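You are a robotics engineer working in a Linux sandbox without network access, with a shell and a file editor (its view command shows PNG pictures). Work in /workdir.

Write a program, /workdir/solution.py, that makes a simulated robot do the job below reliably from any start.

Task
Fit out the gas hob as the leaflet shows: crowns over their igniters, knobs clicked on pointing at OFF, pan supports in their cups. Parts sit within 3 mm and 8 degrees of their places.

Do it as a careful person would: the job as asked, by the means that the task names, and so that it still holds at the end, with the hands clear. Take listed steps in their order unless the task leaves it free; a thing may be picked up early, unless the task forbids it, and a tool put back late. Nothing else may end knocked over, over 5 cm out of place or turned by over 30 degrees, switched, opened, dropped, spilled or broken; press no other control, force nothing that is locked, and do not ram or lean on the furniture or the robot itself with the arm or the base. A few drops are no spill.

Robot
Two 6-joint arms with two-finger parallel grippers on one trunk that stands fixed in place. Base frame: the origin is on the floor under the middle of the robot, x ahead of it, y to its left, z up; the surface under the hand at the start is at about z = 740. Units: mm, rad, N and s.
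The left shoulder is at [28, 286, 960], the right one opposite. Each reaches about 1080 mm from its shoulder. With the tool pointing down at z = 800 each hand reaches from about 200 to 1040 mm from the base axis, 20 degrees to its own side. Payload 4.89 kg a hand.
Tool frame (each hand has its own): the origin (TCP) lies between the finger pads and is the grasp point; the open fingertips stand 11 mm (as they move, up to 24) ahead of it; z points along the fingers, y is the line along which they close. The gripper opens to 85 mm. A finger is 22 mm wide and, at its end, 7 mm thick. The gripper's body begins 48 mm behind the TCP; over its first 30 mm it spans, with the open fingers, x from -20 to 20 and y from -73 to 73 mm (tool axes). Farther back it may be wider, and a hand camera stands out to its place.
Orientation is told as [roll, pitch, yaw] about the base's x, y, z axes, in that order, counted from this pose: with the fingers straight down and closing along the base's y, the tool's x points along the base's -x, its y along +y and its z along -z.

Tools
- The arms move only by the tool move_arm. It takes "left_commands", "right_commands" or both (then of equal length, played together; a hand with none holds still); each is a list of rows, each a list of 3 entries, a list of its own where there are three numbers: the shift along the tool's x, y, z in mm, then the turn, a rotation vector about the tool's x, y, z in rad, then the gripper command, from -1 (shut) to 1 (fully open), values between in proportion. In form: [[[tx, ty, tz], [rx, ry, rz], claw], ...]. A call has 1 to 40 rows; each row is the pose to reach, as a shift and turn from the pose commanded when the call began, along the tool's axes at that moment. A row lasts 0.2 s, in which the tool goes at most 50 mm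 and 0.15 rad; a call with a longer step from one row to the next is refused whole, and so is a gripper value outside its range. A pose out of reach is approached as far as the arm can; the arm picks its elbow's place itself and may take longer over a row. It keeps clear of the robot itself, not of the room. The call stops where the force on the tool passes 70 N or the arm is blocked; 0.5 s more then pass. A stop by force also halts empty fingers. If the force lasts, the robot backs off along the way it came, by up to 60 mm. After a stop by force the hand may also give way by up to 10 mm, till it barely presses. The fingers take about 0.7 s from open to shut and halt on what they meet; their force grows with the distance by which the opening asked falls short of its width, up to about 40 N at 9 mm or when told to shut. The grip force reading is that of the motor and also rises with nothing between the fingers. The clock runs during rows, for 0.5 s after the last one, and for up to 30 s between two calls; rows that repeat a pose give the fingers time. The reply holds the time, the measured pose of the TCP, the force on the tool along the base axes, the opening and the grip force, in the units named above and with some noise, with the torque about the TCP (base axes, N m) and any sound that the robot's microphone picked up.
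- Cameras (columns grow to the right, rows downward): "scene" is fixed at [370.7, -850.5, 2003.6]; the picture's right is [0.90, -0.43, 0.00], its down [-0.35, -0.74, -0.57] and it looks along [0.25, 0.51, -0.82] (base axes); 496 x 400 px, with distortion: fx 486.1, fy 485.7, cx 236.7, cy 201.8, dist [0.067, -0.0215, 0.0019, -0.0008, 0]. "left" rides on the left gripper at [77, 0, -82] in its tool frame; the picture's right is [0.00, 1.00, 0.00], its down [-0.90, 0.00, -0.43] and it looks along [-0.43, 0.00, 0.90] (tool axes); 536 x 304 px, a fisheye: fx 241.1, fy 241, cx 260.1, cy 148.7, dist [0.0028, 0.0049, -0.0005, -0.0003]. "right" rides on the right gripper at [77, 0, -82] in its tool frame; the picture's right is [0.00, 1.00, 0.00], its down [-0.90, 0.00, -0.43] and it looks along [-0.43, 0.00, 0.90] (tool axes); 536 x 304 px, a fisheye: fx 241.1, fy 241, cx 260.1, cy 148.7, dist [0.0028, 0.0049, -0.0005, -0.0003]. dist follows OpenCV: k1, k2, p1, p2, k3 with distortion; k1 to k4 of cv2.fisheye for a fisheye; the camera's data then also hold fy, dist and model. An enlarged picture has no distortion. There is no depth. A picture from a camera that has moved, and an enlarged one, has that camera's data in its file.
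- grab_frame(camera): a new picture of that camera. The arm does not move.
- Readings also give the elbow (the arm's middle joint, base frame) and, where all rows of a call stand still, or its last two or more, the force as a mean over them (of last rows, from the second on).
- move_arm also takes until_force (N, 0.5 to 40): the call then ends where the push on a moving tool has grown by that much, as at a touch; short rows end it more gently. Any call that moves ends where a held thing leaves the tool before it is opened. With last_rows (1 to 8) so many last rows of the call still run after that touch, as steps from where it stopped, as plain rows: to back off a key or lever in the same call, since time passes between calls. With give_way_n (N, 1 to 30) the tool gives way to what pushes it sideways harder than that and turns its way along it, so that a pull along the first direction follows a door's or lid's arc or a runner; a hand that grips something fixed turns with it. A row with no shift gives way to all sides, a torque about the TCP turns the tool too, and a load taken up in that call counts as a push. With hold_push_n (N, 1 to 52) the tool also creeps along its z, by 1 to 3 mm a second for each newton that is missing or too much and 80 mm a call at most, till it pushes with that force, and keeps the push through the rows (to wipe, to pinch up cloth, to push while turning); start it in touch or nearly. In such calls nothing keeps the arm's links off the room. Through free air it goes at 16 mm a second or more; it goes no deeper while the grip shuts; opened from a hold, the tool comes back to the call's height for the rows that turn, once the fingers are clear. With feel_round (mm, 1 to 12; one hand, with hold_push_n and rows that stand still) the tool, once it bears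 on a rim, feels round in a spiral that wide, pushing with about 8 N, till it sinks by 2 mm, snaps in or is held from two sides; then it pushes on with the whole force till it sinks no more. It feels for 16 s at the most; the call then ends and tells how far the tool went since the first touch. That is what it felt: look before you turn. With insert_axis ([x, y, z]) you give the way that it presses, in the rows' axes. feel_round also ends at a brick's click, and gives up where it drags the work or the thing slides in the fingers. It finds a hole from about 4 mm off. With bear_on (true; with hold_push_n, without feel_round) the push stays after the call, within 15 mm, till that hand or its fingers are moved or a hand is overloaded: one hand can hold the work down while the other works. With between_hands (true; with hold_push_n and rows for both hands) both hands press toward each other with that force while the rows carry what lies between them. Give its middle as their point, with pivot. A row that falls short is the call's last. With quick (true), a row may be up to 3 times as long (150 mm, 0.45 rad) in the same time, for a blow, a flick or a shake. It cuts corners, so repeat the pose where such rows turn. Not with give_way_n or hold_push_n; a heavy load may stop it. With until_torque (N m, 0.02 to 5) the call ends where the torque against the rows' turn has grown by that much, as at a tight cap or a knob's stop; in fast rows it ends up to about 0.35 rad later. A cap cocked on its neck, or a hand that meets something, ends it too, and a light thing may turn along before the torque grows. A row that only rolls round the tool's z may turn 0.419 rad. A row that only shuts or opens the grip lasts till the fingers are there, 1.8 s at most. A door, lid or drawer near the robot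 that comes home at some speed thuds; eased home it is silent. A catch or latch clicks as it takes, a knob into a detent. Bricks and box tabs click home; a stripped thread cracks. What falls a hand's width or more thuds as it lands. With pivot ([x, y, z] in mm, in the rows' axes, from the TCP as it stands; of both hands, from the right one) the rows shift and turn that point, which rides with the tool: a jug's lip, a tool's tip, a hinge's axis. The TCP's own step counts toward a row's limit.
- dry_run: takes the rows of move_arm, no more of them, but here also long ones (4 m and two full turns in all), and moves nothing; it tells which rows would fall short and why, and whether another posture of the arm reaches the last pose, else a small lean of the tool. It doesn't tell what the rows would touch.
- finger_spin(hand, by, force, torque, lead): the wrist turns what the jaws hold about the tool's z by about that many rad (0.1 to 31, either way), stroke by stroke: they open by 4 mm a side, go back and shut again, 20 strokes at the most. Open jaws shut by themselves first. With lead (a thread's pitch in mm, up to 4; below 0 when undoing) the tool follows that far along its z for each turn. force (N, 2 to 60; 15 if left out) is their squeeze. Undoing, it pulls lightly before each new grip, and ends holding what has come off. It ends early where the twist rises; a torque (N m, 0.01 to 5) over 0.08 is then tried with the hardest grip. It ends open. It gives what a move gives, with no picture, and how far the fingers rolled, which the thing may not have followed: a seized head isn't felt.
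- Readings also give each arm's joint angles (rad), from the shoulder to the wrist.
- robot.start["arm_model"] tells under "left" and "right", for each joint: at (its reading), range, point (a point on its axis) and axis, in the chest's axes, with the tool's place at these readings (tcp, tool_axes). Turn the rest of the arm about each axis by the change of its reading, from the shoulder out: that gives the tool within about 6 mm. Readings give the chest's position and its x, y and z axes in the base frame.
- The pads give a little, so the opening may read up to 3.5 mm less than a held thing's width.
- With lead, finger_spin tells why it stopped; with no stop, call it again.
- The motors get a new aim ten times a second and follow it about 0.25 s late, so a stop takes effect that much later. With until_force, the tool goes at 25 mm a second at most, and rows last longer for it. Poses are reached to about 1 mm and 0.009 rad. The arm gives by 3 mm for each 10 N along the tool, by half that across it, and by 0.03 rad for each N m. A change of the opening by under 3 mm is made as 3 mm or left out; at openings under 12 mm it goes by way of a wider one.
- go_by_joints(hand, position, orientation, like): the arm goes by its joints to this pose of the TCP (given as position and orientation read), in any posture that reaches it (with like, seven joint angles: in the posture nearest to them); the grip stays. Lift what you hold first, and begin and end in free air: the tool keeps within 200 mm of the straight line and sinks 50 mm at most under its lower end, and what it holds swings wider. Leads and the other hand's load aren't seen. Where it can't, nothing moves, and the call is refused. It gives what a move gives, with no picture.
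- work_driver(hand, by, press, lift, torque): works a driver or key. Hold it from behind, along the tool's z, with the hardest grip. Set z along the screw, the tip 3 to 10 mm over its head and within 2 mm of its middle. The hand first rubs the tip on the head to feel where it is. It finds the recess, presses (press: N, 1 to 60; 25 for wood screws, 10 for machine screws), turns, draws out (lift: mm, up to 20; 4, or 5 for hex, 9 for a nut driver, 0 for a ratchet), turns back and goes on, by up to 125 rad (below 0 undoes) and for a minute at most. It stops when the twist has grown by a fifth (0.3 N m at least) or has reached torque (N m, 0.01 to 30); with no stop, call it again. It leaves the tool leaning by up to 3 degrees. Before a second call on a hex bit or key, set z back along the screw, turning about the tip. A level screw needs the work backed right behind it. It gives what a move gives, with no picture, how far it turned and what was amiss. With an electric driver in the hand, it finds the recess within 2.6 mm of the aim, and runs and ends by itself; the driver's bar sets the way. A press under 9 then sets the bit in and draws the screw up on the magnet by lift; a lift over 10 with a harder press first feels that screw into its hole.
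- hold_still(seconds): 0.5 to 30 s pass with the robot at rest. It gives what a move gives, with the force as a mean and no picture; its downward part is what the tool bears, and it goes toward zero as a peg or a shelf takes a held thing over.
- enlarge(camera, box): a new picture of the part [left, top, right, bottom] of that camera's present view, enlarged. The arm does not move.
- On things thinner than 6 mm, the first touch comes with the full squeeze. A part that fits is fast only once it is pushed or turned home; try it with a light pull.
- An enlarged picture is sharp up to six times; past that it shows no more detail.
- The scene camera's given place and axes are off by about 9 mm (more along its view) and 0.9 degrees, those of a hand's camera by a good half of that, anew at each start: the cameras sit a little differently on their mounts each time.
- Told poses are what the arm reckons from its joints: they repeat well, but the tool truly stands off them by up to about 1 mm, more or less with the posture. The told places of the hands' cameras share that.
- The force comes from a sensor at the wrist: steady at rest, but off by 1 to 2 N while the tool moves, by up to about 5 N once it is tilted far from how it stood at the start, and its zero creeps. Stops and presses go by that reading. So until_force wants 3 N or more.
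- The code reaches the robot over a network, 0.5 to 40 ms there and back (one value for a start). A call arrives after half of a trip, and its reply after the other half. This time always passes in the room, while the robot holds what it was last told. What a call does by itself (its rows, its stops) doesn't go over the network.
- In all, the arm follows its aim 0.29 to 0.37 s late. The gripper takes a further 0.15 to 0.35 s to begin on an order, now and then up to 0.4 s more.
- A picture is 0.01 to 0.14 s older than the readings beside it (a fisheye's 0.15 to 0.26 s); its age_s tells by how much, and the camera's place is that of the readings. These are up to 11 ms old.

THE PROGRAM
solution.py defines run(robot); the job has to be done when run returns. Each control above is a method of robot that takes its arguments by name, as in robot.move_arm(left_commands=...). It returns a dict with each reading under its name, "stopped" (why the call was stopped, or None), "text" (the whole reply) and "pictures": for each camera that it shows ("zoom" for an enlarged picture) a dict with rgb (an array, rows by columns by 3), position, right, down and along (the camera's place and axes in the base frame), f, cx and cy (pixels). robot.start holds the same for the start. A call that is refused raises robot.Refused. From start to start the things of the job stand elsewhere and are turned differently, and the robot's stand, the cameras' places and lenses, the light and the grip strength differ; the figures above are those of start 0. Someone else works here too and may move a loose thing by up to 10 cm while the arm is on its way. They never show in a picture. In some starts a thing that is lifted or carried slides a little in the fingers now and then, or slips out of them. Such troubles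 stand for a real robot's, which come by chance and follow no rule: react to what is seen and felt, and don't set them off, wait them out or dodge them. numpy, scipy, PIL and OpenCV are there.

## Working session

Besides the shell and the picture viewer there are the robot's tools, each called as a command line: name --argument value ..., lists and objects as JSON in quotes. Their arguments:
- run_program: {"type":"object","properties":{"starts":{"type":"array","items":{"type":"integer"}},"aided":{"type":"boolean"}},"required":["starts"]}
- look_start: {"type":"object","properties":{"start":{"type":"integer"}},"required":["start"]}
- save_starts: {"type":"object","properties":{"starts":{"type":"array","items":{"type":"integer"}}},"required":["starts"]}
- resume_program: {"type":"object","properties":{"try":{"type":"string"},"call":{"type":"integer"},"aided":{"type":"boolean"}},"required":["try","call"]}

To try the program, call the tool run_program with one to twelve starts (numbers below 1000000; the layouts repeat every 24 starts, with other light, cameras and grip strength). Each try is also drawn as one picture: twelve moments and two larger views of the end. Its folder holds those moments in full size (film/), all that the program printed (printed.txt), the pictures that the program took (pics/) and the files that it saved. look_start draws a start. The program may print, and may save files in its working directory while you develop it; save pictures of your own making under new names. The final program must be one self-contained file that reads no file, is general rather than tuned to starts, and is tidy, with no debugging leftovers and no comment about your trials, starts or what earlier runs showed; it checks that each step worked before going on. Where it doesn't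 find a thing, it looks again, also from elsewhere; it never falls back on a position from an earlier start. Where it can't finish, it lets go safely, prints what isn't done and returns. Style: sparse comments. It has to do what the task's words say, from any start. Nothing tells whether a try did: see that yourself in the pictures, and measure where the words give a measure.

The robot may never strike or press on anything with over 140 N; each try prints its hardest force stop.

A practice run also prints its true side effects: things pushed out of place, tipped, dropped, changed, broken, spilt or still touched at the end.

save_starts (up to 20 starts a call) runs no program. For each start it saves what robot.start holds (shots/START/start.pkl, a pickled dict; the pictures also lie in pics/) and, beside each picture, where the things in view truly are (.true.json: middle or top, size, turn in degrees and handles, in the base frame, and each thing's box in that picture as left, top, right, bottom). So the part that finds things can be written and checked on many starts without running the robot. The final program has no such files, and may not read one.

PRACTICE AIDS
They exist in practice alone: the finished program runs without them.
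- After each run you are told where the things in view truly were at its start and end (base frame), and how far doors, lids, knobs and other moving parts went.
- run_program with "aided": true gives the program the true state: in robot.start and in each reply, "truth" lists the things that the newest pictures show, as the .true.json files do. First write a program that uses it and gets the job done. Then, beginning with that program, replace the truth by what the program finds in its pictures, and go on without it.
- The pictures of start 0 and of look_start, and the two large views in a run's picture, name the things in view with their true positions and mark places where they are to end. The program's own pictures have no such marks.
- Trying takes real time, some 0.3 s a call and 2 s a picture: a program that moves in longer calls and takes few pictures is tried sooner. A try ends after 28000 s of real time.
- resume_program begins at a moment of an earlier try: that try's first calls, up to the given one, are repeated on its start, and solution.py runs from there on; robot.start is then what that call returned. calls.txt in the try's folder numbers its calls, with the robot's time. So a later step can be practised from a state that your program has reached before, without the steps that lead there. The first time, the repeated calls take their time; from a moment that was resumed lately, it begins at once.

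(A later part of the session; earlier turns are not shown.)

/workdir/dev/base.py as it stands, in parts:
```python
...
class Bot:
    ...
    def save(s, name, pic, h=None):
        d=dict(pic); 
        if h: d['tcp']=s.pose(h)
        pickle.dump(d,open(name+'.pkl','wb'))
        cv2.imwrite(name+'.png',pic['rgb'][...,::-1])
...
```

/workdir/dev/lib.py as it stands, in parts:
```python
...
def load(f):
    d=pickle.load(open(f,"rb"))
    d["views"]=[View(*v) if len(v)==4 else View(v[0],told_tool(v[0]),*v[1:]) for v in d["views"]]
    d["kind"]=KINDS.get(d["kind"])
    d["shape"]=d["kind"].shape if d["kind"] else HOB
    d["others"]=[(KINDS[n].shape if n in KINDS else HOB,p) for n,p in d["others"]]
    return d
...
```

run_program --starts '[136,137,138,139,140,141,142,143,144,145,146,147]' --aided false

```text
start 136: the program ran to its end; ended at 791 s after 417 calls; force stops 0; side effects: none; picture: runs/038_start136/film.png
truly, at the start (base frame, mm): small burner crown middle [839.0, -307.0, 750.0], turned -110.0 degrees; small burner cap middle [916.0, -361.0, 747.0], turned -94.0 degrees; medium burner crown middle [711.0, -426.0, 750.0], turned -155.0 degrees; medium burner cap middle [919.0, -449.0, 747.0], turned -58.0 degrees; large burner crown middle [755.0, -544.0, 750.0], turned 149.0 degrees; large burner cap middle [826.0, -397.0, 747.0], turned 96.0 degrees; knob bezel middle [1035.0, -362.0, 744.0], turned 87.0 degrees; knob bezel middle [1001.0, -520.0, 744.0], turned -168.0 degrees; knob bezel middle [851.0, -564.0, 744.0], turned -119.0 degrees; long pan support middle [680.0, 371.0, 763.0], turned -88.0 degrees; square pan support middle [547.0, -412.0, 763.0], turned 90.0 degrees; hob knob middle [823.0, 237.0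, 754.0], turned 66.0 degrees; hob knob middle [899.0, 342.0, 754.0], turned -63.0 degrees; hob knob middle [997.0, 386.0, 754.0], turned 3.0 degrees
truly, at the end (base frame, mm): small burner crown middle [671.0, 73.0, 793.0], turned -89.0 degrees; small burner cap middle [678.0, 74.0, 803.0], turned -54.0 degrees; medium burner crown middle [844.0, 72.0, 793.0], turned -90.0 degrees; medium burner cap middle [852.0, 73.0, 803.0], turned -9.0 degrees; large burner crown middle [784.0, -143.0, 793.0], turned -90.0 degrees; large burner cap middle [792.0, -144.0, 803.0], turned 145.0 degrees; knob bezel middle [540.0, -110.0, 786.0], turned -93.0 degrees; knob bezel middle [540.0, -35.0, 786.0], turned 22.0 degrees; knob bezel middle [540.0, 40.0, 786.0], turned -69.0 degrees; long pan support middle [765.0, 73.0, 805.0], turned -90.0 degrees; square pan support middle [792.0, -144.0, 805.0], turned 90.0 degrees; hob knob middle [540.0, 40.0, 808.0], turned -90.0 degrees; hob knob middle [540.0, -35.0, 808.0], turned -90.0 degrees; hob knob middle [540.0, -110.0, 808.0], turned -90.0 degrees
The hob is fitted out.

start 137: the program ran to its end; ended at 794 s after 394 calls; force stops 0; side effects: none; picture: runs/038_start137/film.png
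truly, at the start (base frame, mm): small burner crown middle [717.0, -345.0, 750.0], turned -74.0 degrees; small burner cap middle [602.0, -526.0, 747.0], turned -127.0 degrees; medium burner crown middle [733.0, -425.0, 750.0], turned -116.0 degrees; medium burner cap middle [851.0, -459.0, 747.0], turned -96.0 degrees; large burner crown middle [772.0, -606.0, 750.0], turned 60.0 degrees; large burner cap middle [877.0, -558.0, 747.0], turned 85.0 degrees; knob bezel middle [1045.0, -384.0, 744.0], turned -63.0 degrees; knob bezel middle [879.0, -385.0, 744.0], turned 164.0 degrees; knob bezel middle [1099.0, -495.0, 744.0], turned -102.0 degrees; long pan support middle [617.0, 403.0, 763.0], turned 155.0 degrees; square pan support middle [564.0, -385.0, 763.0], turned -89.0 degrees; hob knob middle [1035.0, 324.0, 754.0], turned -135.0 degrees; hob knob middle [956.0, 297.0, 754.0], turned -143.0 degrees; hob knob middle [816.0, 389.0, 754.0], turned 106.0 degrees
truly, at the end (base frame, mm): small burner crown middle [669.0, 73.0, 793.0], turned -90.0 degrees; small burner cap middle [676.0, 73.0, 803.0], turned -87.0 degrees; medium burner crown middle [844.0, 73.0, 793.0], turned -90.0 degrees; medium burner cap middle [851.0, 73.0, 803.0], turned -66.0 degrees; large burner crown middle [784.0, -143.0, 793.0], turned -90.0 degrees; large burner cap middle [792.0, -142.0, 803.0], turned 54.0 degrees; knob bezel middle [540.0, -35.0, 786.0], turned 127.0 degrees; knob bezel middle [540.0, 40.0, 786.0], turned -155.0 degrees; knob bezel middle [540.0, -110.0, 786.0], turned 68.0 degrees; long pan support middle [765.0, 73.0, 805.0], turned 90.0 degrees; square pan support middle [793.0, -143.0, 805.0], turned 0.0 degrees; hob knob middle [540.0, -110.0, 808.0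], turned -90.0 degrees; hob knob middle [540.0, -35.0, 808.0], turned -90.0 degrees; hob knob middle [540.0, 40.0, 808.0], turned -90.0 degrees
The hob is fitted out.

start 138: the program ran to its end; ended at 731 s after 401 calls; force stops 0; side effects: none; picture: runs/038_start138/film.png
truly, at the start (base frame, mm): small burner crown middle [750.0, -375.0, 750.0], turned -144.0 degrees; small burner cap middle [850.0, -375.0, 747.0], turned 55.0 degrees; medium burner crown middle [750.0, -464.0, 750.0], turned -107.0 degrees; medium burner cap middle [966.0, -389.0, 747.0], turned 69.0 degrees; large burner crown middle [632.0, -645.0, 750.0], turned -82.0 degrees; large burner cap middle [822.0, -591.0, 747.0], turned -178.0 degrees; knob bezel middle [1044.0, -577.0, 744.0], turned -4.0 degrees; knob bezel middle [858.0, -458.0, 744.0], turned -42.0 degrees; knob bezel middle [975.0, -555.0, 744.0], turned -134.0 degrees; long pan support middle [653.0, 319.0, 763.0], turned -90.0 degrees; square pan support middle [557.0, -482.0, 763.0], turned -87.0 degrees; hob knob middle [877.0, 213.0, 754.0], turned -28.0 degrees; hob knob middle [958.0, 427.0, 754.0], turned -116.0 degrees; hob knob middle [767.0, 454.0, 754.0], turned 28.0 degrees
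truly, at the end (base frame, mm): small burner crown middle [670.0, 23.0, 793.0], turned -90.0 degrees; small burner cap middle [677.0, 23.0, 803.0], turned 105.0 degrees; medium burner crown middle [844.0, 23.0, 793.0], turned -90.0 degrees; medium burner cap middle [852.0, 23.0, 803.0], turned 49.0 degrees; large burner crown middle [784.0, -193.0, 793.0], turned -90.0 degrees; large burner cap middle [791.0, -193.0, 803.0], turned -158.0 degrees; knob bezel middle [540.0, -160.0, 786.0], turned 176.0 degrees; knob bezel middle [540.0, -10.0, 786.0], turned -1.0 degrees; knob bezel middle [540.0, -85.0, 786.0], turned -95.0 degrees; long pan support middle [765.0, 23.0, 805.0], turned -90.0 degrees; square pan support middle [792.0, -193.0, 805.0], turned -90.0 degrees; hob knob middle [540.0, -85.0, 808.0], turned -90.0 degrees; hob knob middle [540.0, -160.0, 808.0], turned -90.0 degrees
The hob is fitted out.

start 139: the program ran to its end; ended at 905 s after 467 calls; force stops 0; side effects: none; picture: runs/038_start139/film.png
truly, at the start (base frame, mm): small burner crown middle [759.0, -248.0, 750.0], turned 76.0 degrees; small burner cap middle [1057.0, -390.0, 747.0], turned 37.0 degrees; medium burner crown middle [753.0, -328.0, 750.0], turned 165.0 degrees; medium burner cap middle [882.0, -387.0, 747.0], turned -75.0 degrees; large burner crown middle [598.0, -511.0, 750.0], turned 103.0 degrees; large burner cap middle [848.0, -518.0, 747.0], turned 104.0 degrees; knob bezel middle [854.0, -309.0, 744.0], turned -164.0 degrees; knob bezel middle [999.0, -307.0, 744.0], turned 147.0 degrees; knob bezel middle [973.0, -458.0, 744.0], turned -132.0 degrees; long pan support middle [607.0, 460.0, 763.0], turned -1.0 degrees; square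 pan support middle [576.0, -348.0, 763.0], turned -2.0 degrees; hob knob middle [825.0, 320.0, 754.0], turned 95.0 degrees; hob knob middle [947.0, 386.0, 754.0], turned 153.0 degrees; hob knob middle [900.0, 564.0, 754.0], turned 164.0 degrees
truly, at the end (base frame, mm): small burner crown middle [670.0, 123.0, 793.0], turned -90.0 degrees; small burner cap middle [678.0, 123.0, 803.0], turned 67.0 degrees; medium burner crown middle [845.0, 123.0, 793.0], turned -90.0 degrees; medium burner cap middle [852.0, 123.0, 803.0], turned -76.0 degrees; large burner crown middle [784.0, -93.0, 793.0], turned -90.0 degrees; large burner cap middle [791.0, -94.0, 803.0], turned 134.0 degrees; knob bezel middle [540.0, 90.0, 786.0], turned -133.0 degrees; knob bezel middle [540.0, -60.0, 786.0], turned -23.0 degrees; knob bezel middle [540.0, 15.0, 786.0], turned -92.0 degrees; long pan support middle [764.0, 123.0, 805.0], turned -90.0 degrees; square pan support middle [792.0, -93.0, 805.0], turned 0.0 degrees; hob knob middle [540.0, 90.0, 808.0], turned -90.0 degrees; hob knob middle [540.0, -60.0, 808.0], turned -90.0 degrees; hob knob middle [540.0, 15.0, 808.0], turned -90.0 degrees
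The hob is fitted out.

start 140: the program ran to its end; ended at 755 s after 399 calls; force stops 0; side effects: none; picture: runs/038_start140/film.png
truly, at the start (base frame, mm): small burner crown middle [726.0, -336.0, 750.0], turned -75.0 degrees; small burner cap middle [834.0, -334.0, 747.0], turned -104.0 degrees; medium burner crown middle [760.0, -466.0, 750.0], turned -152.0 degrees; medium burner cap middle [847.0, -452.0, 747.0], turned -85.0 degrees; large burner crown middle [713.0, -603.0, 750.0], turned -72.0 degrees; large burner cap middle [848.0, -580.0, 747.0], turned 69.0 degrees; knob bezel middle [1081.0, -337.0, 744.0], turned -104.0 degrees; knob bezel middle [943.0, -324.0, 744.0], turned 142.0 degrees; knob bezel middle [933.0, -482.0, 744.0], turned 75.0 degrees; long pan support middle [638.0, 323.0, 763.0], turned -92.0 degrees; square pan support middle [569.0, -447.0, 763.0], turned -87.0 degrees; hob knob middle [1066.0, 252.0, 754.0], turned -169.0 degrees; hob knob middle [962.0, 314.0, 754.0], turned 44.0 degrees; hob knob middle [926.0, 497.0, 754.0], turned -71.0 degrees
truly, at the end (base frame, mm): small burner crown middle [669.0, 73.0, 793.0], turned -90.0 degrees; small burner cap middle [677.0, 72.0, 803.0], turned -34.0 degrees; medium burner crown middle [845.0, 73.0, 793.0], turned -90.0 degrees; medium burner cap middle [851.0, 73.0, 803.0], turned -45.0 degrees; large burner crown middle [785.0, -143.0, 793.0], turned -90.0 degrees; large burner cap middle [792.0, -143.0, 803.0], turned 109.0 degrees; knob bezel middle [540.0, -110.0, 786.0], turned 56.0 degrees; knob bezel middle [540.0, -35.0, 786.0], turned -128.0 degrees; knob bezel middle [540.0, 40.0, 786.0], turned 115.0 degrees; long pan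 support middle [765.0, 73.0, 805.0], turned -90.0 degrees; square pan support middle [792.0, -143.0, 805.0], turned -90.0 degrees; hob knob middle [540.0, -110.0, 808.0], turned -90.0 degrees; hob knob middle [540.0, -35.0, 808.0], turned -90.0 degrees; hob knob middle [540.0, 40.0, 808.0], turned -90.0 degrees
The hob is fitted out.

start 141: the program ran to its end; ended at 841 s after 438 calls; force stops 0; side effects: none; picture: runs/038_start141/film.png
truly, at the start (base frame, mm): small burner crown middle [737.0, -233.0, 750.0], turned -65.0 degrees; small burner cap middle [812.0, -278.0, 747.0], turned -92.0 degrees; medium burner crown middle [713.0, -316.0, 750.0], turned -126.0 degrees; medium burner cap middle [932.0, -254.0, 747.0], turned -78.0 degrees; large burner crown middle [722.0, -423.0, 750.0], turned -38.0 degrees; large burner cap middle [1042.0, -257.0, 747.0], turned 143.0 degrees; knob bezel middle [917.0, -421.0, 744.0], turned -177.0 degrees; knob bezel middle [831.0, -352.0, 744.0], turned 90.0 degrees; knob bezel middle [906.0, -525.0, 744.0], turned 83.0 degrees; long pan support middle [643.0, 447.0, 763.0], turned -90.0 degrees; square pan support middle [562.0, -286.0, 763.0], turned -92.0 degrees; hob knob middle [1049.0, 287.0, 754.0], turned 87.0 degrees; hob knob middle [950.0, 370.0, 754.0], turned 80.0 degrees; hob knob middle [890.0, 539.0, 754.0], turned 173.0 degrees
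truly, at the end (base frame, mm): small burner crown middle [669.0, 173.0, 793.0], turned -90.0 degrees; small burner cap middle [677.0, 172.0, 803.0], turned -64.0 degrees; medium burner crown middle [845.0, 173.0, 793.0], turned -90.0 degrees; medium burner cap middle [853.0, 172.0, 803.0], turned -58.0 degrees; large burner crown middle [784.0, -43.0, 793.0], turned -90.0 degrees; large burner cap middle [792.0, -44.0, 803.0], turned 163.0 degrees; knob bezel middle [540.0, -11.0, 786.0], turned -136.0 degrees; knob bezel middle [540.0, 139.0, 786.0], turned 129.0 degrees; knob bezel middle [540.0, 64.0, 786.0], turned 133.0 degrees; long pan support middle [765.0, 173.0, 805.0], turned -90.0 degrees; square pan support middle [793.0, -43.0, 805.0], turned -90.0 degrees; hob knob middle [540.0, -10.0, 808.0], turned -90.0 degrees; hob knob middle [540.0, 65.0, 808.0], turned -90.0 degrees; hob knob middle [540.0, 140.0, 808.0], turned -90.0 degrees
The hob is fitted out.

start 142: the program ran to its end; ended at 878 s after 434 calls; force stops 0; side effects: none; picture: runs/038_start142/film.png
truly, at the start (base frame, mm): small burner crown middle [730.0, -199.0, 750.0], turned 72.0 degrees; small burner cap middle [863.0, -215.0, 747.0], turned -102.0 degrees; medium burner crown middle [834.0, -313.0, 750.0], turned -149.0 degrees; medium burner cap middle [1040.0, -344.0, 747.0], turned 103.0 degrees; large burner crown middle [635.0, -454.0, 750.0], turned 29.0 degrees; large burner cap middle [858.0, -502.0, 747.0], turned 106.0 degrees; knob bezel middle [942.0, -305.0, 744.0], turned -14.0 degrees; knob bezel middle [970.0, -233.0, 744.0], turned 76.0 degrees; knob bezel middle [936.0, -394.0, 744.0], turned -11.0 degrees; long pan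 support middle [639.0, 478.0, 763.0], turned 68.0 degrees; square pan support middle [572.0, -300.0, 763.0], turned -90.0 degrees; hob knob middle [1056.0, 286.0, 754.0], turned -51.0 degrees; hob knob middle [962.0, 398.0, 754.0], turned 63.0 degrees; hob knob middle [872.0, 444.0, 754.0], turned 179.0 degrees
truly, at the end (base frame, mm): small burner crown middle [670.0, 173.0, 793.0], turned -90.0 degrees; small burner cap middle [677.0, 173.0, 803.0], turned -143.0 degrees; medium burner crown middle [845.0, 173.0, 793.0], turned -90.0 degrees; medium burner cap middle [852.0, 174.0, 803.0], turned 133.0 degrees; large burner crown middle [784.0, -43.0, 793.0], turned -90.0 degrees; large burner cap middle [792.0, -43.0, 803.0], turned 136.0 degrees; knob bezel middle [540.0, 65.0, 786.0], turned 16.0 degrees; knob bezel middle [540.0, -10.0, 786.0], turned -123.0 degrees; knob bezel middle [540.0, 140.0, 786.0], turned 30.0 degrees; long pan support middle [765.0, 173.0, 805.0], turned 90.0 degrees; square pan support middle [792.0, -43.0, 805.0], turned -90.0 degrees; hob knob middle [540.0, -10.0, 808.0], turned -90.0 degrees; hob knob middle [540.0, 65.0, 808.0], turned -90.0 degrees; hob knob middle [540.0, 140.0, 808.0], turned -90.0 degrees
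The hob is fitted out.

start 143: the program ran to its end; ended at 777 s after 402 calls; force stops 0; side effects: none; picture: runs/038_start143/film.png
truly, at the start (base frame, mm): small burner crown middle [704.0, -339.0, 750.0], turned -68.0 degrees; small burner cap middle [816.0, -342.0, 747.0], turned -158.0 degrees; medium burner crown middle [715.0, -436.0, 750.0], turned 75.0 degrees; medium burner cap middle [824.0, -442.0, 747.0], turned -83.0 degrees; large burner crown middle [745.0, -585.0, 750.0], turned 162.0 degrees; large burner cap middle [923.0, -569.0, 747.0], turned 99.0 degrees; knob bezel middle [1038.0, -314.0, 744.0], turned -137.0 degrees; knob bezel middle [608.0, -535.0, 744.0], turned 65.0 degrees; knob bezel middle [1083.0, -402.0, 744.0], turned -96.0 degrees; long pan support middle [585.0, 418.0, 763.0], turned -177.0 degrees; square pan support middle [547.0, -384.0, 763.0], turned -89.0 degrees; hob knob middle [799.0, 383.0, 754.0], turned 62.0 degrees; hob knob middle [881.0, 313.0, 754.0], turned 149.0 degrees; hob knob middle [981.0, 399.0, 754.0], turned -154.0 degrees
truly, at the end (base frame, mm): small burner crown middle [670.0, 73.0, 793.0], turned -90.0 degrees; small burner cap middle [677.0, 73.0, 803.0], turned 172.0 degrees; medium burner crown middle [844.0, 73.0, 793.0], turned -91.0 degrees; medium burner cap middle [851.0, 73.0, 803.0], turned -44.0 degrees; large burner crown middle [785.0, -143.0, 793.0], turned -90.0 degrees; large burner cap middle [792.0, -143.0, 803.0], turned 90.0 degrees; knob bezel middle [540.0, -35.0, 786.0], turned 93.0 degrees; knob bezel middle [540.0, 40.0, 786.0], turned 150.0 degrees; knob bezel middle [540.0, -110.0, 786.0], turned 74.0 degrees; long pan support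 middle [765.0, 74.0, 805.0], turned 90.0 degrees; square pan support middle [793.0, -144.0, 805.0], turned -90.0 degrees; hob knob middle [540.0, 40.0, 808.0], turned -90.0 degrees; hob knob middle [540.0, -35.0, 808.0], turned -90.0 degrees; hob knob middle [540.0, -110.0, 808.0], turned -90.0 degrees
The hob is fitted out.

start 144: the program ran to its end; ended at 923 s after 454 calls; force stops 0; side effects: none; picture: runs/038_start144/film.png
truly, at the start (base frame, mm): small burner crown middle [748.0, -269.0, 750.0], turned -154.0 degrees; small burner cap middle [867.0, -317.0, 747.0], turned -68.0 degrees; medium burner crown middle [729.0, -361.0, 750.0], turned 98.0 degrees; medium burner cap middle [1021.0, -440.0, 747.0], turned -167.0 degrees; large burner crown middle [570.0, -496.0, 750.0], turned 23.0 degrees; large burner cap middle [895.0, -519.0, 747.0], turned 106.0 degrees; knob bezel middle [974.0, -335.0, 744.0], turned 141.0 degrees; knob bezel middle [852.0, -393.0, 744.0], turned 30.0 degrees; knob bezel middle [739.0, -475.0, 744.0], turned -112.0 degrees; long pan support middle [631.0, 403.0, 763.0], turned -90.0 degrees; square pan support middle [574.0, -338.0, 763.0], turned -91.0 degrees; hob knob middle [1057.0, 338.0, 754.0], turned 169.0 degrees; hob knob middle [866.0, 382.0, 754.0], turned -102.0 degrees; hob knob middle [917.0, 536.0, 754.0], turned -46.0 degrees
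truly, at the end (base frame, mm): small burner crown middle [669.0, 123.0, 793.0], turned -90.0 degrees; small burner cap middle [677.0, 124.0, 803.0], turned -107.0 degrees; medium burner crown middle [844.0, 122.0, 793.0], turned -90.0 degrees; medium burner cap middle [851.0, 122.0, 803.0], turned -127.0 degrees; large burner crown middle [785.0, -93.0, 793.0], turned -90.0 degrees; large burner cap middle [792.0, -93.0, 803.0], turned 176.0 degrees; knob bezel middle [540.0, -60.0, 786.0], turned 161.0 degrees; knob bezel middle [540.0, 15.0, 786.0], turned 70.0 degrees; knob bezel middle [540.0, 90.0, 786.0], turned -62.0 degrees; long pan support middle [765.0, 124.0, 805.0], turned -90.0 degrees; square pan support middle [792.0, -93.0, 805.0], turned -90.0 degrees; hob knob middle [540.0, -60.0, 808.0], turned -90.0 degrees; hob knob middle [540.0, 90.0, 808.0], turned -90.0 degrees; hob knob middle [540.0, 15.0, 808.0], turned -90.0 degrees
The hob is fitted out.

start 145: the program ran to its end; ended at 732 s after 383 calls; force stops 0; side effects: none; picture: runs/038_start145/film.png
truly, at the start (base frame, mm): small burner crown middle [731.0, -281.0, 750.0], turned -67.0 degrees; small burner cap middle [815.0, -293.0, 747.0], turned 5.0 degrees; medium burner crown middle [729.0, -364.0, 750.0], turned -125.0 degrees; medium burner cap middle [977.0, -388.0, 747.0], turned -2.0 degrees; large burner crown middle [788.0, -511.0, 750.0], turned 13.0 degrees; large burner cap middle [928.0, -534.0, 747.0], turned 127.0 degrees; knob bezel middle [899.0, -293.0, 744.0], turned -34.0 degrees; knob bezel middle [1086.0, -219.0, 744.0], turned 139.0 degrees; knob bezel middle [861.0, -370.0, 744.0], turned 163.0 degrees; long pan support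 middle [674.0, 402.0, 763.0], turned -85.0 degrees; square pan support middle [562.0, -383.0, 763.0], turned 165.0 degrees; hob knob middle [895.0, 304.0, 754.0], turned 118.0 degrees; hob knob middle [891.0, 362.0, 754.0], turned -85.0 degrees; hob knob middle [901.0, 516.0, 754.0], turned 20.0 degrees
truly, at the end (base frame, mm): small burner crown middle [670.0, 123.0, 793.0], turned -90.0 degrees; small burner cap middle [678.0, 123.0, 803.0], turned 5.0 degrees; medium burner crown middle [844.0, 123.0, 793.0], turned -89.0 degrees; medium burner cap middle [852.0, 122.0, 803.0], turned 38.0 degrees; large burner crown middle [785.0, -93.0, 793.0], turned -90.0 degrees; large burner cap middle [792.0, -93.0, 803.0], turned 137.0 degrees; knob bezel middle [540.0, 15.0, 786.0], turned -3.0 degrees; knob bezel middle [540.0, -60.0, 786.0], turned -68.0 degrees; knob bezel middle [540.0, 90.0, 786.0], turned -157.0 degrees; long pan support middle [765.0, 123.0, 805.0], turned -90.0 degrees; square pan support middle [793.0, -93.0, 805.0], turned 180.0 degrees; hob knob middle [540.0, 15.0, 808.0], turned -90.0 degrees; hob knob middle [540.0, 90.0, 808.0], turned -90.0 degrees; hob knob middle [540.0, -60.0, 808.0], turned -90.0 degrees
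The hob is fitted out.

start 146: the program ran to its end; ended at 814 s after 405 calls; force stops 0; side effects: none; picture: runs/038_start146/film.png
truly, at the start (base frame, mm): small burner crown middle [720.0, -282.0, 750.0], turned 80.0 degrees; small burner cap middle [807.0, -274.0, 747.0], turned -4.0 degrees; medium burner crown middle [791.0, -367.0, 750.0], turned -6.0 degrees; medium burner cap middle [957.0, -297.0, 747.0], turned 17.0 degrees; large burner crown middle [769.0, -566.0, 750.0], turned -94.0 degrees; large burner cap middle [899.0, -533.0, 747.0], turned 138.0 degrees; knob bezel middle [874.0, -278.0, 744.0], turned 162.0 degrees; knob bezel middle [742.0, -454.0, 744.0], turned -106.0 degrees; knob bezel middle [1107.0, -349.0, 744.0], turned 93.0 degrees; long pan support middle [687.0, 370.0, 763.0], turned -93.0 degrees; square pan support middle [574.0, -385.0, 763.0], turned -88.0 degrees; hob knob middle [914.0, 325.0, 754.0], turned 103.0 degrees; hob knob middle [1022.0, 373.0, 754.0], turned -126.0 degrees; hob knob middle [960.0, 462.0, 754.0], turned 54.0 degrees
truly, at the end (base frame, mm): small burner crown middle [669.0, 123.0, 793.0], turned -90.0 degrees; small burner cap middle [677.0, 123.0, 803.0], turned -53.0 degrees; medium burner crown middle [844.0, 123.0, 793.0], turned -90.0 degrees; medium burner cap middle [852.0, 122.0, 803.0], turned 47.0 degrees; large burner crown middle [784.0, -94.0, 793.0], turned -90.0 degrees; large burner cap middle [790.0, -94.0, 803.0], turned 168.0 degrees; knob bezel middle [540.0, 15.0, 786.0], turned 122.0 degrees; knob bezel middle [540.0, 89.0, 786.0], turned -56.0 degrees; knob bezel middle [540.0, -60.0, 786.0], turned -107.0 degrees; long pan support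 middle [765.0, 123.0, 805.0], turned -90.0 degrees; square pan support middle [791.0, -93.0, 805.0], turned -90.0 degrees; hob knob middle [540.0, 90.0, 808.0], turned -90.0 degrees; hob knob middle [540.0, -60.0, 808.0], turned -90.0 degrees; hob knob middle [540.0, 15.0, 808.0], turned -90.0 degrees
The hob is fitted out.

start 147: the program ran to its end; ended at 803 s after 410 calls; force stops 0; side effects: none; picture: runs/038_start147/film.png
truly, at the start (base frame, mm): small burner crown middle [712.0, -273.0, 750.0], turned 43.0 degrees; small burner cap middle [1069.0, -265.0, 747.0], turned 97.0 degrees; medium burner crown middle [783.0, -362.0, 750.0], turned -13.0 degrees; medium burner cap middle [773.0, -508.0, 747.0], turned 146.0 degrees; large burner crown middle [673.0, -526.0, 750.0], turned -158.0 degrees; large burner cap middle [879.0, -353.0, 747.0], turned 83.0 degrees; knob bezel middle [817.0, -255.0, 744.0], turned 20.0 degrees; knob bezel middle [922.0, -473.0, 744.0], turned 169.0 degrees; knob bezel middle [1072.0, -338.0, 744.0], turned 132.0 degrees; long pan support middle [663.0, 424.0, 763.0], turned -99.0 degrees; square pan support middle [561.0, -340.0, 763.0], turned -96.0 degrees; hob knob middle [892.0, 302.0, 754.0], turned -89.0 degrees; hob knob middle [939.0, 366.0, 754.0], turned 56.0 degrees; hob knob middle [1010.0, 376.0, 754.0], turned 156.0 degrees
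truly, at the end (base frame, mm): small burner crown middle [670.0, 123.0, 793.0], turned -90.0 degrees; small burner cap middle [678.0, 123.0, 803.0], turned -153.0 degrees; medium burner crown middle [844.0, 123.0, 793.0], turned -90.0 degrees; medium burner cap middle [851.0, 122.0, 803.0], turned -166.0 degrees; large burner crown middle [784.0, -93.0, 793.0], turned -90.0 degrees; large burner cap middle [791.0, -93.0, 803.0], turned 53.0 degrees; knob bezel middle [540.0, 90.0, 786.0], turned -39.0 degrees; knob bezel middle [540.0, 15.0, 786.0], turned -151.0 degrees; knob bezel middle [540.0, -60.0, 786.0], turned -64.0 degrees; long pan support middle [765.0, 123.0, 805.0], turned -90.0 degrees; square pan support middle [792.0, -93.0, 805.0], turned -90.0 degrees; hob knob middle [540.0, 90.0, 808.0], turned -90.0 degrees; hob knob middle [540.0, 15.0, 808.0], turned -90.0 degrees; hob knob middle [540.0, -60.0, 808.0], turned -90.0 degrees
The hob is fitted out.
```

View /workdir/runs/038_start138/film.png

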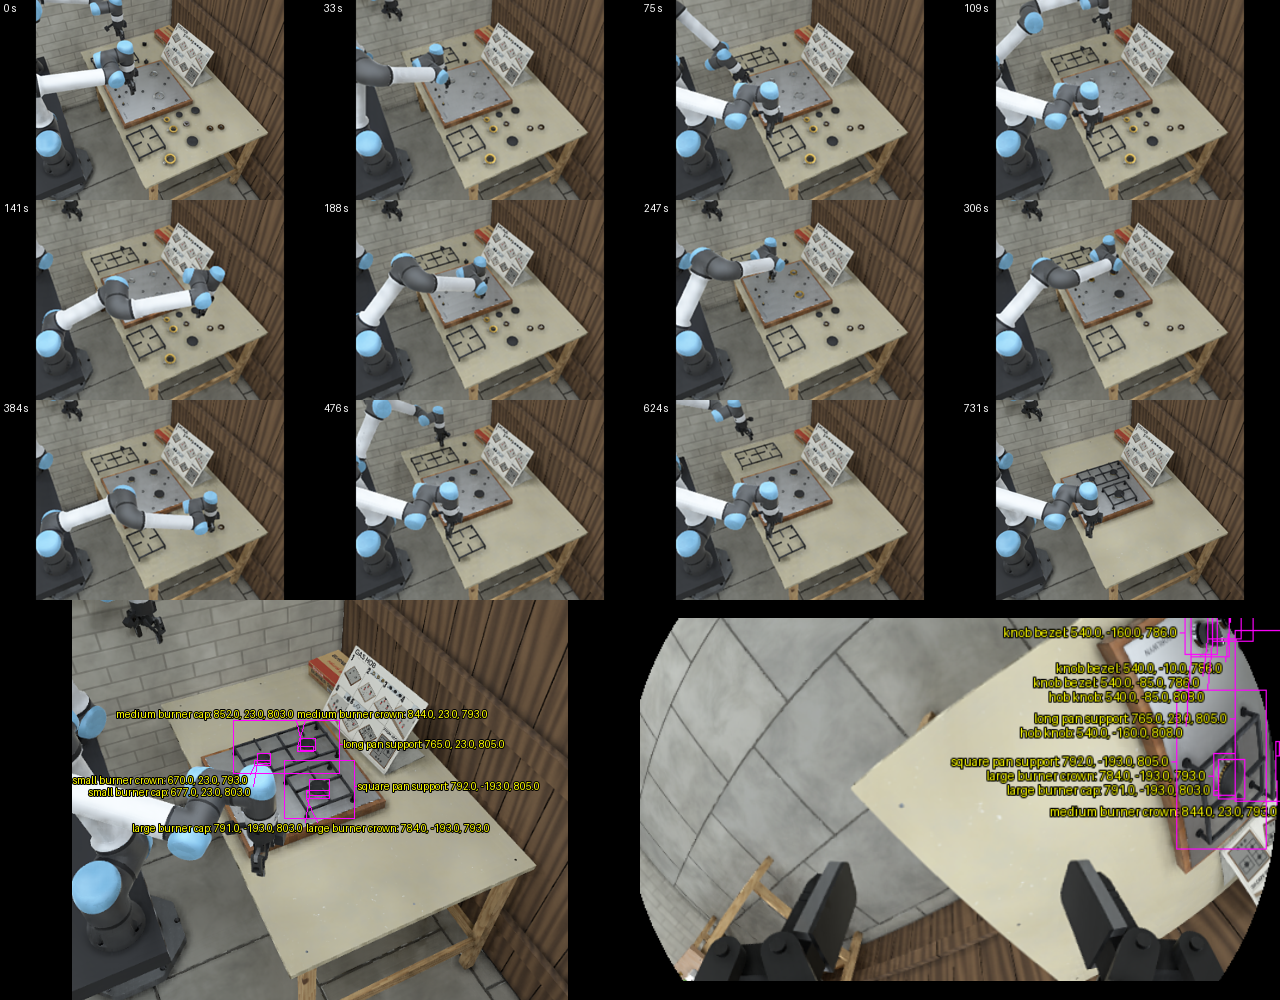

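```bash
cd /workdir/runs/038_start138; ls; ls film; ls pics | tail -30; tail -30 calls.txt | cut -c1-200; cat printed.txt
```

```text
calls.txt
film
film.png
pics
printed.txt
solution.py
00_0s.png
01_33s.png
02_75s.png
03_109s.png
04_141s.png
05_188s.png
06_247s.png
07_306s.png
08_384s.png
09_476s.png
10_624s.png
11_731s.png
406_zoom.json
406_zoom.png
413_right.json
413_right.png
414_zoom.json
414_zoom.png
425_right.json
425_right.png
426_zoom.json
426_zoom.png
428_zoom.json
428_zoom.png
430_zoom.json
430_zoom.png
432_zoom.json
432_zoom.png
434_zoom.json
434_zoom.png
436_zoom.json
436_zoom.png
438_zoom.json
438_zoom.png
440_right.json
440_right.png
441_zoom.json
441_zoom.png
443_right.json
443_right.png
444_zoom.json
444_zoom.png
372 688.9 s move_arm
373 689.7 s move_arm
374 690.6 s move_arm
375 691.5 s move_arm
376 692.3 s move_arm
377 695.2 s move_arm
378 696.6 s move_arm
379 698.0 s move_arm
380 698.1 s grab_frame
381 698.1 s enlarge
382 700.4 s move_arm
383 700.4 s enlarge
384 704.0 s move_arm
385 704.0 s enlarge
386 706.7 s move_arm
387 706.7 s enlarge
388 709.2 s move_arm
389 709.2 s enlarge
390 711.6 s move_arm
391 711.6 s enlarge
392 714.0 s move_arm
393 714.0 s enlarge
394 718.1 s move_arm
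395 718.1 s grab_frame
396 718.2 s enlarge
397 721.8 s move_arm
398 721.8 s grab_frame
399 721.8 s enlarge
400 729.4 s move_arm
401 731.0 s move_arm
The hob is fitted out.
```

```bash
cd /workdir; python3 - <<'E'
from PIL import Image, ImageDraw
import json, numpy as np
d='runs/038_start138/pics/'
names=['434_zoom','436_zoom','438_zoom','440_right','443_right','432_zoom']
W=Image.new('RGB',(1500,900))
for i,n in enumerate(names):
    im=Image.open(d+n+'.png').convert('RGB'); im.thumbnail((500,440))
    W.paste(im,((i%3)*500,(i//3)*450))
    j=json.load(open(d+n+'.json'))
    p=np.array(j['position']);a=np.array(j['along'])
    hit=p+a*(815-p[2])/a[2]
    ImageDraw.Draw(W).text(((i%3)*500+4,(i//3)*450+4),f"{n} axis hits {np.round(hit[:2])}",fill=(255,255,0))
    print(n,np.round(p),np.round(hit),np.round(j['right'],2),np.round(j['down'],2))
W.save('v/k138.png')
E
```

```text
434_zoom [ 494.  -35. 1004.] [573.   7. 815.] [-0.47  0.88 -0.  ] [0.8  0.43 0.43]
436_zoom [ 492. -105. 1004.] [575. -71. 815.] [-0.37  0.93  0.  ] [0.84 0.34 0.43]
438_zoom [ 490. -173. 1004.] [ 577. -151.  815.] [-0.25  0.97  0.  ] [0.88 0.22 0.43]
440_right [ 691.   -7. 1094.] [813.  43. 815.] [-0.38  0.92 -0.  ] [0.83 0.35 0.43]
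443_right [ 724. -202. 1055.] [ 836. -188.  815.] [-0.13  0.99 -0.  ] [0.9  0.11 0.43]
432_zoom [6.300e+02 1.000e+00 1.008e+03] [712.  41. 815.] [-0.43  0.9   0.  ] [0.82 0.39 0.43]
```

View /workdir/v/k138.png

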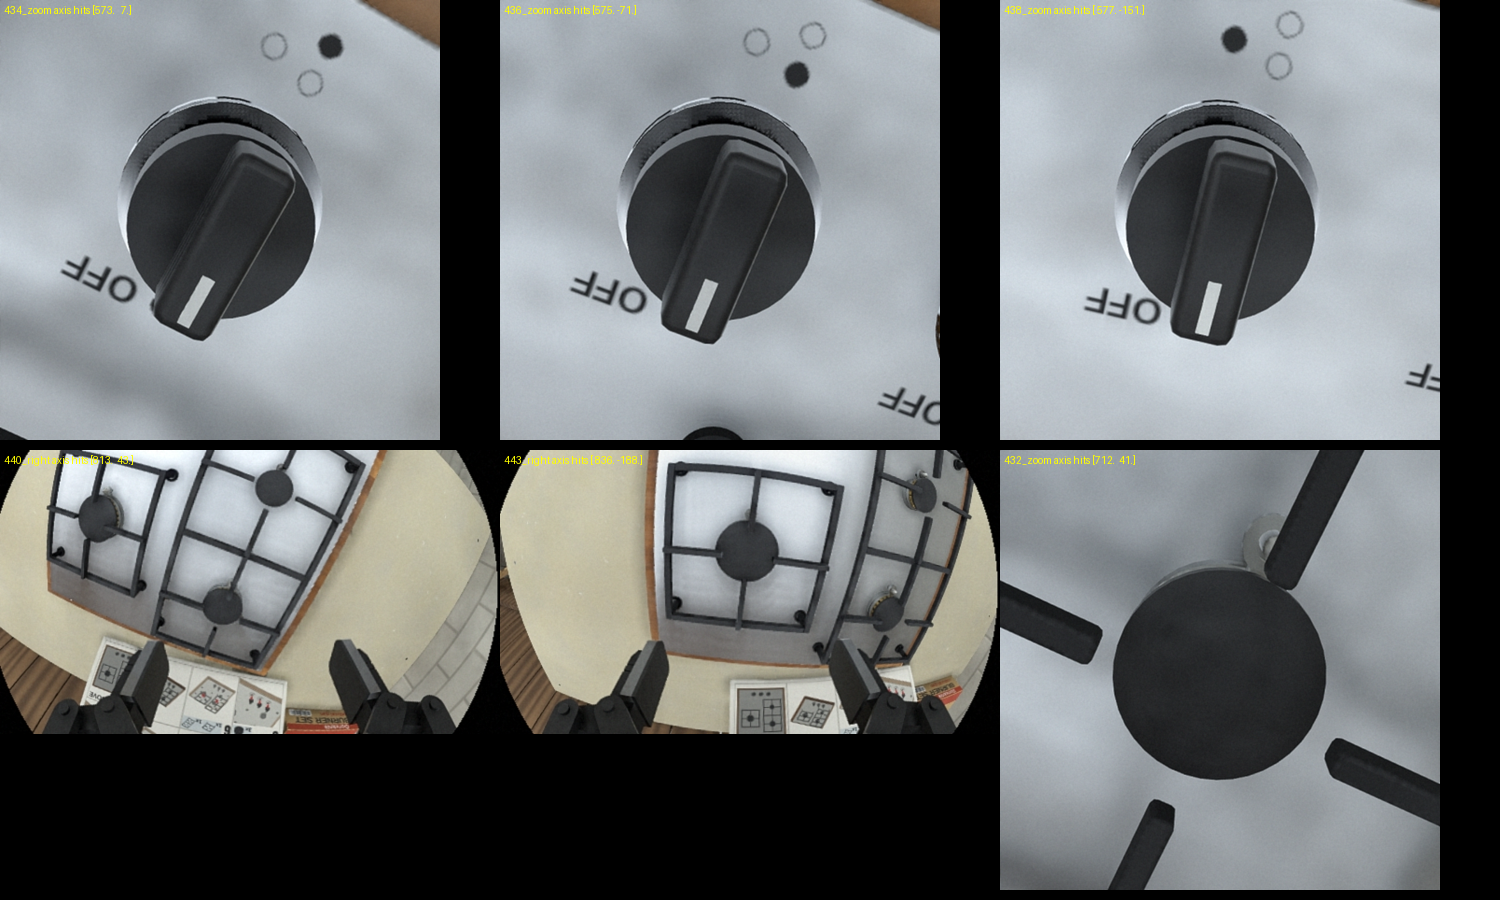

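```bash
cd /workdir; cat runs/03[78]_start*/calls.txt | awk '{$1="";$2="";$3="";print}' | sort | uniq -c | sort -rn | head -20; sed -n 1,200p dev/summ.py; sed -n '/^    # -* handling/,$p' solution.py
```

```text
   7122    move_arm
   2371    enlarge
    518    grab_frame
import sys,glob,re
for d in sorted(glob.glob(f"/workdir/runs/{sys.argv[1]}*")):
    L=[l.rstrip() for l in open(d+"/log.txt")]
    print("###",d.split("/")[-1], "picks",sum(l.startswith("==") for l in L), "relays",sum(l.startswith("==") and " False " in l for l in L))
    cur=""; last=""
    for l in L:
        if l.startswith("   #"): last=l.strip().split()[0]; continue
        if l.startswith("=="): cur=" ".join(l.split()[1:4]); trims=0
        if l.startswith("inspect"): cur=l
        flag=None
        n=[float(x) for x in re.findall(r"-?\d+\.?\d*(?:e-?\d+)?",l)]
        if l.startswith(("TROUBLE","CRASH")): flag=1
        if l.startswith("held") and (max(map(abs,n[:3]))>3 or max(map(abs,n[3:6]))>3.5 or n[6]<(0.55 if "crown" in cur else 0.7)): flag=1
        if l.startswith("sight") and (max(map(abs,n[:3]))>3 or n[6]<(0.5 if "crown" in cur else 0.66)): flag=1
        if l.startswith("seated?") and (max(map(abs,n[:3]))>1.9 or max(map(abs,n[3:5]))>3): flag=1
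        if l.startswith("down") and "knob" not in cur and n[2]>1.8 and prev.startswith("down"): flag=1
        if l.startswith("push") and ("snap" not in l or abs(n[2])>1.8): flag=1
        if l.startswith("target") and max(map(abs,n[:3]))>1.2: flag=1
        if l.startswith("press 14"): flag=1
        if l.startswith("touch") and abs(n[2]-n[3])>2.2: flag=1
        if " lens " in l and sorted(n[11:])[2]<0.75: flag=1
        prev=l
        if flag: print("  ",last,cur,"|",l.replace("the arm was stopped on its way (stopped in row","(row").replace("; the commanded pose is now the measured one","")[:125])
    # ------------------------------------------------------------ handling

    def pick(self, arm, thing, grasp):
        self.travel(arm, raised(thing.pose @ grasp.pose, HOVER), grasp.opening)
        self.sight(arm, thing, abs(thing.pose[2, 2]) < 0.9995, not grasp.fits)
        target = thing.pose @ grasp.pose
        arm.move(arm.line_to(arm.aim, raised(target, HOVER)))
        if arm.lower(raised(target, 3), 6, 5):
            self.lose(thing, thing.pose[:3, 3])
            raise Trouble(f"a finger met something beside the {thing.kind.name}")
        if grasp.floor < 3:
            above = grasp.floor + (fingertip(grasp.width) - fingertip(grasp.opening)) * -target[2, 2]
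            arm.lower(raised(target, -above - 3), 3, 0.8)
            target = raised(target, arm.tool[2, 3] - target[2, 3] + above)
        arm.move(arm.line_to(arm.aim, target, 3), free=False)
        if not arm.shut_on(thing, grasp.width):
            self.lose(thing, thing.pose[:3, 3])
            raise Trouble(f"the {thing.kind.name} is not between the fingers")
        self.rise(arm)

    @staticmethod
    def rise(arm):
        top = raised(arm.aim, HOVER)
        while arm.spare(top) < 0 and gap(top, arm.aim)[0] < 90:
            top = top @ frame((0, 0, -5))
        stop = arm.move(arm.line_to(arm.aim, top, 10))
        if stop == FELL_SHORT:
            stop = arm.move(arm.line_to(arm.aim, top, 10))
        if stop:
            raise Trouble(f"lifting was stopped ({stop})")

    def let_go(self, arm):
        arm.release()
        self.rise(arm)

    @staticmethod
    def make_sure_of_load(arm):
        if not arm.holds():
            raise Trouble(f"the {arm.held.kind.name} has left the fingers")

    def look_at_load(self, arm):
        """Measures how the held part sits in the fingers; gives the pictures, and whether that is beyond doubt."""
        kind = arm.held.kind
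        self.make_sure_of_load(arm)
        views = self.look_close(arm, kind, arm.tool @ arm.grip)
        grip, share = find_held(views, kind, arm.grip)
        slid = gap(grip, arm.grip)[0]
        if share > 0.45 * kind.usual:
            arm.grip = grip
        return views, share > 0.7 * kind.usual and slid < 6 and turn_shows(views, kind, views[0].tool @ grip)

    def line_up(self, arm, goal):
        """Brings the held part over a goal on the hob and gives the tool's pose that will put it there."""
        for _ in range(4):
            self.travel(arm, raised(arm.hob @ goal @ inv(arm.grip), HOVER))
            views, sure = self.look_at_load(arm)
            if sure:
                others = [(arm.held.kind.shape, views[0].tool @ arm.grip)] + self.world.shapes(arm.held)[1:]
                hob = settle(views, HOB, arm.hob, (0.8, 0.8, 0.3, 0, 0, 0), (2, 1, 0.5), others)
                return hob @ goal @ inv(arm.grip)
        raise Trouble(f"the {arm.held.kind.name} sits askew in the fingers")

    @staticmethod
    def fingers_below(arm, height):
        """How far the fingertips reach below a height of the held part."""
        corners = [(x, 0, fingertip(arm.opening)) for x in (-11, 11)]
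        return max(0, height - apply(inv(arm.grip), corners)[:, 2].min())

    def insert(self, arm, slot, goal):
        for attempt in range(4):
            target = self.line_up(arm, goal)
            blocked = self.fingers_below(arm, slot.ground)
            if blocked > 4.5 or self.world.hand_cost(arm, raised(target, blocked), round(arm.opening + 12), arm.held) == np.inf:
                raise Trouble(f"the {slot.kind.name} needs a new grip")
            arm.move(arm.line_to(arm.aim, raised(target, HOVER)))
            if not arm.lower(raised(target, slot.entry + 3), 5, 5):
                arm.trim(raised(target, slot.entry + 3))
                play = blocked + (3 if slot.kind in ROUND_KINDS or attempt > 1 else 1.5)
                home = self.click_on(arm, target) if slot.kind is KNOB else self.ease_in(arm, target, play)
                if home and arm.holds():
                    return
            self.make_sure_of_load(arm)
            self.rise(arm)
        raise Trouble(f"the {slot.kind.name} does not go into its place")

    @staticmethod
    def ease_in(arm, target, play):
        """Lowers a part into its seat; if it stops short, gives way to the seat, and at last feels round for it."""
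        for attempt in (lambda: arm.lower(raised(target, -4), 4, 1.2), lambda: arm.press(7, 8, give_way_n=2),
                        lambda: arm.press(14, 2, feel_round=3)):
            attempt()
            if arm.tool[2, 3] - target[2, 3] < play:
                return True
        return False

    @staticmethod
    def click_on(arm, target):
        """Feels a knob onto its spindle and pushes it home till it snaps."""
        arm.lower(raised(target, -4), 4, 1.2)
        sounds = arm.heard()
        for _ in range(3):
            if "snap" not in sounds and arm.holds():
                on_top = arm.tool[2, 3] - target[2, 3] > 3
                sounds = arm.press(52, 2, feel_round=4) if on_top else arm.press(52, 10, give_way_n=3)
        return "snap" in sounds and arm.tool[2, 3] - target[2, 3] < 3

    def set_down(self, arm, place):
        thing, target = arm.held, place @ inv(arm.grip)
        self.travel(arm, raised(target, HOVER))
        self.make_sure_of_load(arm)
        if not arm.lower(raised(target, 10), 5, 5):
            arm.lower(raised(target, -6), 4, 1.2)
        if arm.tool[2, 3] - target[2, 3] > 6:
            self.world.barred.append(place[:2, 3])
            self.rise(arm)
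            raise Trouble(f"something lies under the {thing.kind.name}")
        thing.pose = place
        self.let_go(arm)

    def put_aside(self, arm, more_places=()):
        """Puts the held part down at the handiest free place; tells whether there was one."""
        places = self.world.spare_places(arm.held) + list(more_places)
        costs = [extra + self.world.hand_cost(arm, place @ inv(arm.grip), round(arm.opening + 12), arm.held)
                 for place, extra in places]
        if min(costs, default=np.inf) < np.inf:
            self.set_down(arm, places[np.argmin(costs)][0])
        return not arm.held

    def hand_over(self, giver, grasps):
        """Passes the held part to the other hand and gives that arm."""
        thing, taker = giver.held, self.other(giver)
        self.look_at_load(giver)
        pose, grasp = self.world.meeting(giver, taker, grasps)
        self.go(giver, pose)
        self.look_at_load(giver)
        held = Thing(thing.kind, taker.hob @ inv(giver.hob) @ giver.tool @ giver.grip)
        target = held.pose @ grasp.pose
        self.go(taker, target @ frame((0, 0, -STAND_OFF)), grasp.opening)
        taken = not taker.lower(target, 6, 4) and taker.shut_on(held, grasp.width)
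        leaving = giver if taken else taker
        leaving.release()
        if taken:
            taker.held, self.active = thing, taker
        leaving.move(leaving.line_to(leaving.aim, leaving.aim @ frame((0, 0, -STAND_OFF)), 15))
        self.park(leaving)
        if not taken:
            raise Trouble(f"the other hand did not get the {thing.kind.name}")
        taker.set_opening(0)
        self.look_at_load(taker)
        return taker

    def set_upright(self, thing):
        """Takes a toppled part by its underside, passes it to the other hand and puts it down the right way up."""
        options = [(grasp.cost + self.world.hand_cost(arm, thing.pose @ grasp.pose, grasp.opening, thing), arm, grasp)
                   for grasp in grasps_toppled(thing) for arm in self.arms]
        cost, arm, grasp = min(options, key=lambda option: option[0], default=(np.inf, None, None))
        if cost == np.inf:
            return False
        self.world.tried.append(thing.pose @ grasp.pose)
        self.pick(arm, thing, grasp)
        if not self.put_aside(self.hand_over(arm, grasps_of(thing.kind))):
            raise Trouble(f"there is no free place for the {thing.kind.name}")
        self.lose(thing, thing.pose[:3, 3])
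        return True

    @staticmethod
    def is_seated(hob, slot, pose, play):
        errors = [inv(hob @ slot.pose @ turn) @ pose for turn in ways_round(slot.kind)]
        error = min(errors, key=lambda e: abs(yaw_of(e)))
        turn = abs(yaw_of(error)) * bool(slot.kind.turns)
        straight = max(tilt_of(error), turn) < min(0.09, 3 / slot.kind.radius + 0.005)
        return straight and max(norm(error[:2, 3]), abs(error[2, 3])) < play

    def carry(self, thing, slot=None):
        """Fits an upright part into a slot, or else moves it to a free place; tells whether there is a way to."""
        world = self.world
        goals = [(world.hob @ slot.pose @ turn, 0) for turn in ways_round(slot.kind)] if slot else world.spare_places(thing)
        _, *way = world.best_way(self.arms, thing, goals, bool(slot))
        if not way:
            return False
        arm, grasp, goal = way
        world.tried += [pose @ grasp.pose for pose in (thing.pose, goal)[:1 + bool(slot)]]
        self.pick(arm, thing, grasp)
        goal = inv(world.hob) @ goal
        if slot:
            self.insert(arm, slot, goal)
            thing.slot, thing.pose = slot, arm.hob @ goal
            self.let_go(arm)
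            self.check(arm, thing, 2.4)
        else:
            self.set_down(arm, arm.hob @ goal)
        return True

    def fit_once(self, slot):
        """Takes one step towards filling a slot: fits a part, moves it for a new grip, rights it or makes room round it."""
        world = self.world
        if self.lacking(slot.kind) > 0:
            self.search(slot.kind)
        things = sorted(self.loose(slot.kind), key=lambda thing: (not world.on_hob(thing.pose[:3, 3]), thing.pose[0, 3]))
        if not things:
            raise Missing(f"no {slot.kind.name} was found")
        if any(self.set_upright(thing) if thing.toppled else self.carry(thing, slot) or self.carry(thing) for thing in things):
            return
        if any(self.carry(other) for thing in things for other in world.neighbours(thing)):
            return
        for thing in things:
            self.lose(thing, thing.pose[:3, 3])
        raise Trouble(f"the {slot.kind.name} can't be gripped where it lies")

    def check(self, arm, thing, play):
        """Looks whether a fitted part sits right; if not, it counts as loose again."""
        slot, fitted, thing.slot = thing.slot, thing.pose, None
        self.sight(arm, thing, True)
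        if not self.is_seated(arm.hob, slot, thing.pose, play):
            raise Trouble(f"the {slot.kind.name} does not sit right")
        thing.slot, thing.pose = slot, fitted

    def inspect(self, slots):
        """Looks again at the fitted parts that are still in sight."""
        for slot in slots:
            thing = self.filled(slot)
            if thing and not (slot.kind.family in ("crown", "bezel") and self.covered(slot)):
                with suppress(Trouble):
                    arm = self.look_at(apply(thing.pose, (0, 0, 15)), 190 + 0.6 * slot.kind.radius, 0, 0)
                    if arm:
                        self.check(arm, thing, 3.0)

    def recover(self):
        """Ends with empty hands in free air, putting down whatever is still held."""
        arm = self.active
        thing = arm.held
        with suppress(Trouble):
            self.park(self.other(arm))
        for _ in range(3):
            with suppress(Trouble):
                if arm.held and arm.holds():
                    self.put_aside(arm, [(thing.pose, 3)] if thing.toppled or tilt_of(thing.pose) < 0.03 else [])
        if arm.held:
            if arm.holds():
                arm.lower(raised(arm.aim, -350), 4, 3)
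            self.lose(thing, arm.tool[:3, 3])
        with suppress(Trouble):
            self.let_go(arm)

    def filled(self, slot):
        return next((thing for thing in self.world.things if thing.slot is slot), None)

    def covered(self, slot):
        return any(slot in other.after for other in self.slots if self.filled(other))

    def fill(self, slot):
        self.world.tried.clear()
        for _ in range(10):
            if self.filled(slot) or self.covered(slot) or not all(map(self.filled, slot.after)):
                return
            try:
                self.fit_once(slot)
            except Trouble as trouble:
                self.recover()
                if isinstance(trouble, Missing):
                    return

    def work(self):
        self.find_hob()
        for arm in self.arms:
            self.learn_camera(arm)
        self.survey()
        before_supports = [slot for slot in self.slots if slot.kind in ROUND_KINDS]
        caps = [slot for slot in self.slots if slot.kind.family == "cap"]
        for stage, watched in ((before_supports, caps), (self.slots, self.slots)):
            for _ in range(2):
                for slot in stage:
                    self.fill(slot)
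                self.inspect(watched)
                if all(map(self.filled, stage)):
                    break

    def run(self):
        try:
            self.work()
        except Exception as trouble:
            print(f"Stopped: {trouble}.")
            if self.active:
                self.recover()
        for arm in self.arms if self.world else ():
            with suppress(Trouble):
                self.park(arm)
        undone = [slot.name for slot in self.slots if not (self.world and self.filled(slot))]
        print(f"Not fitted: {', '.join(undone)}." if undone else "The hob is fitted out.")


def run(robot):
    Job(robot).run()
```

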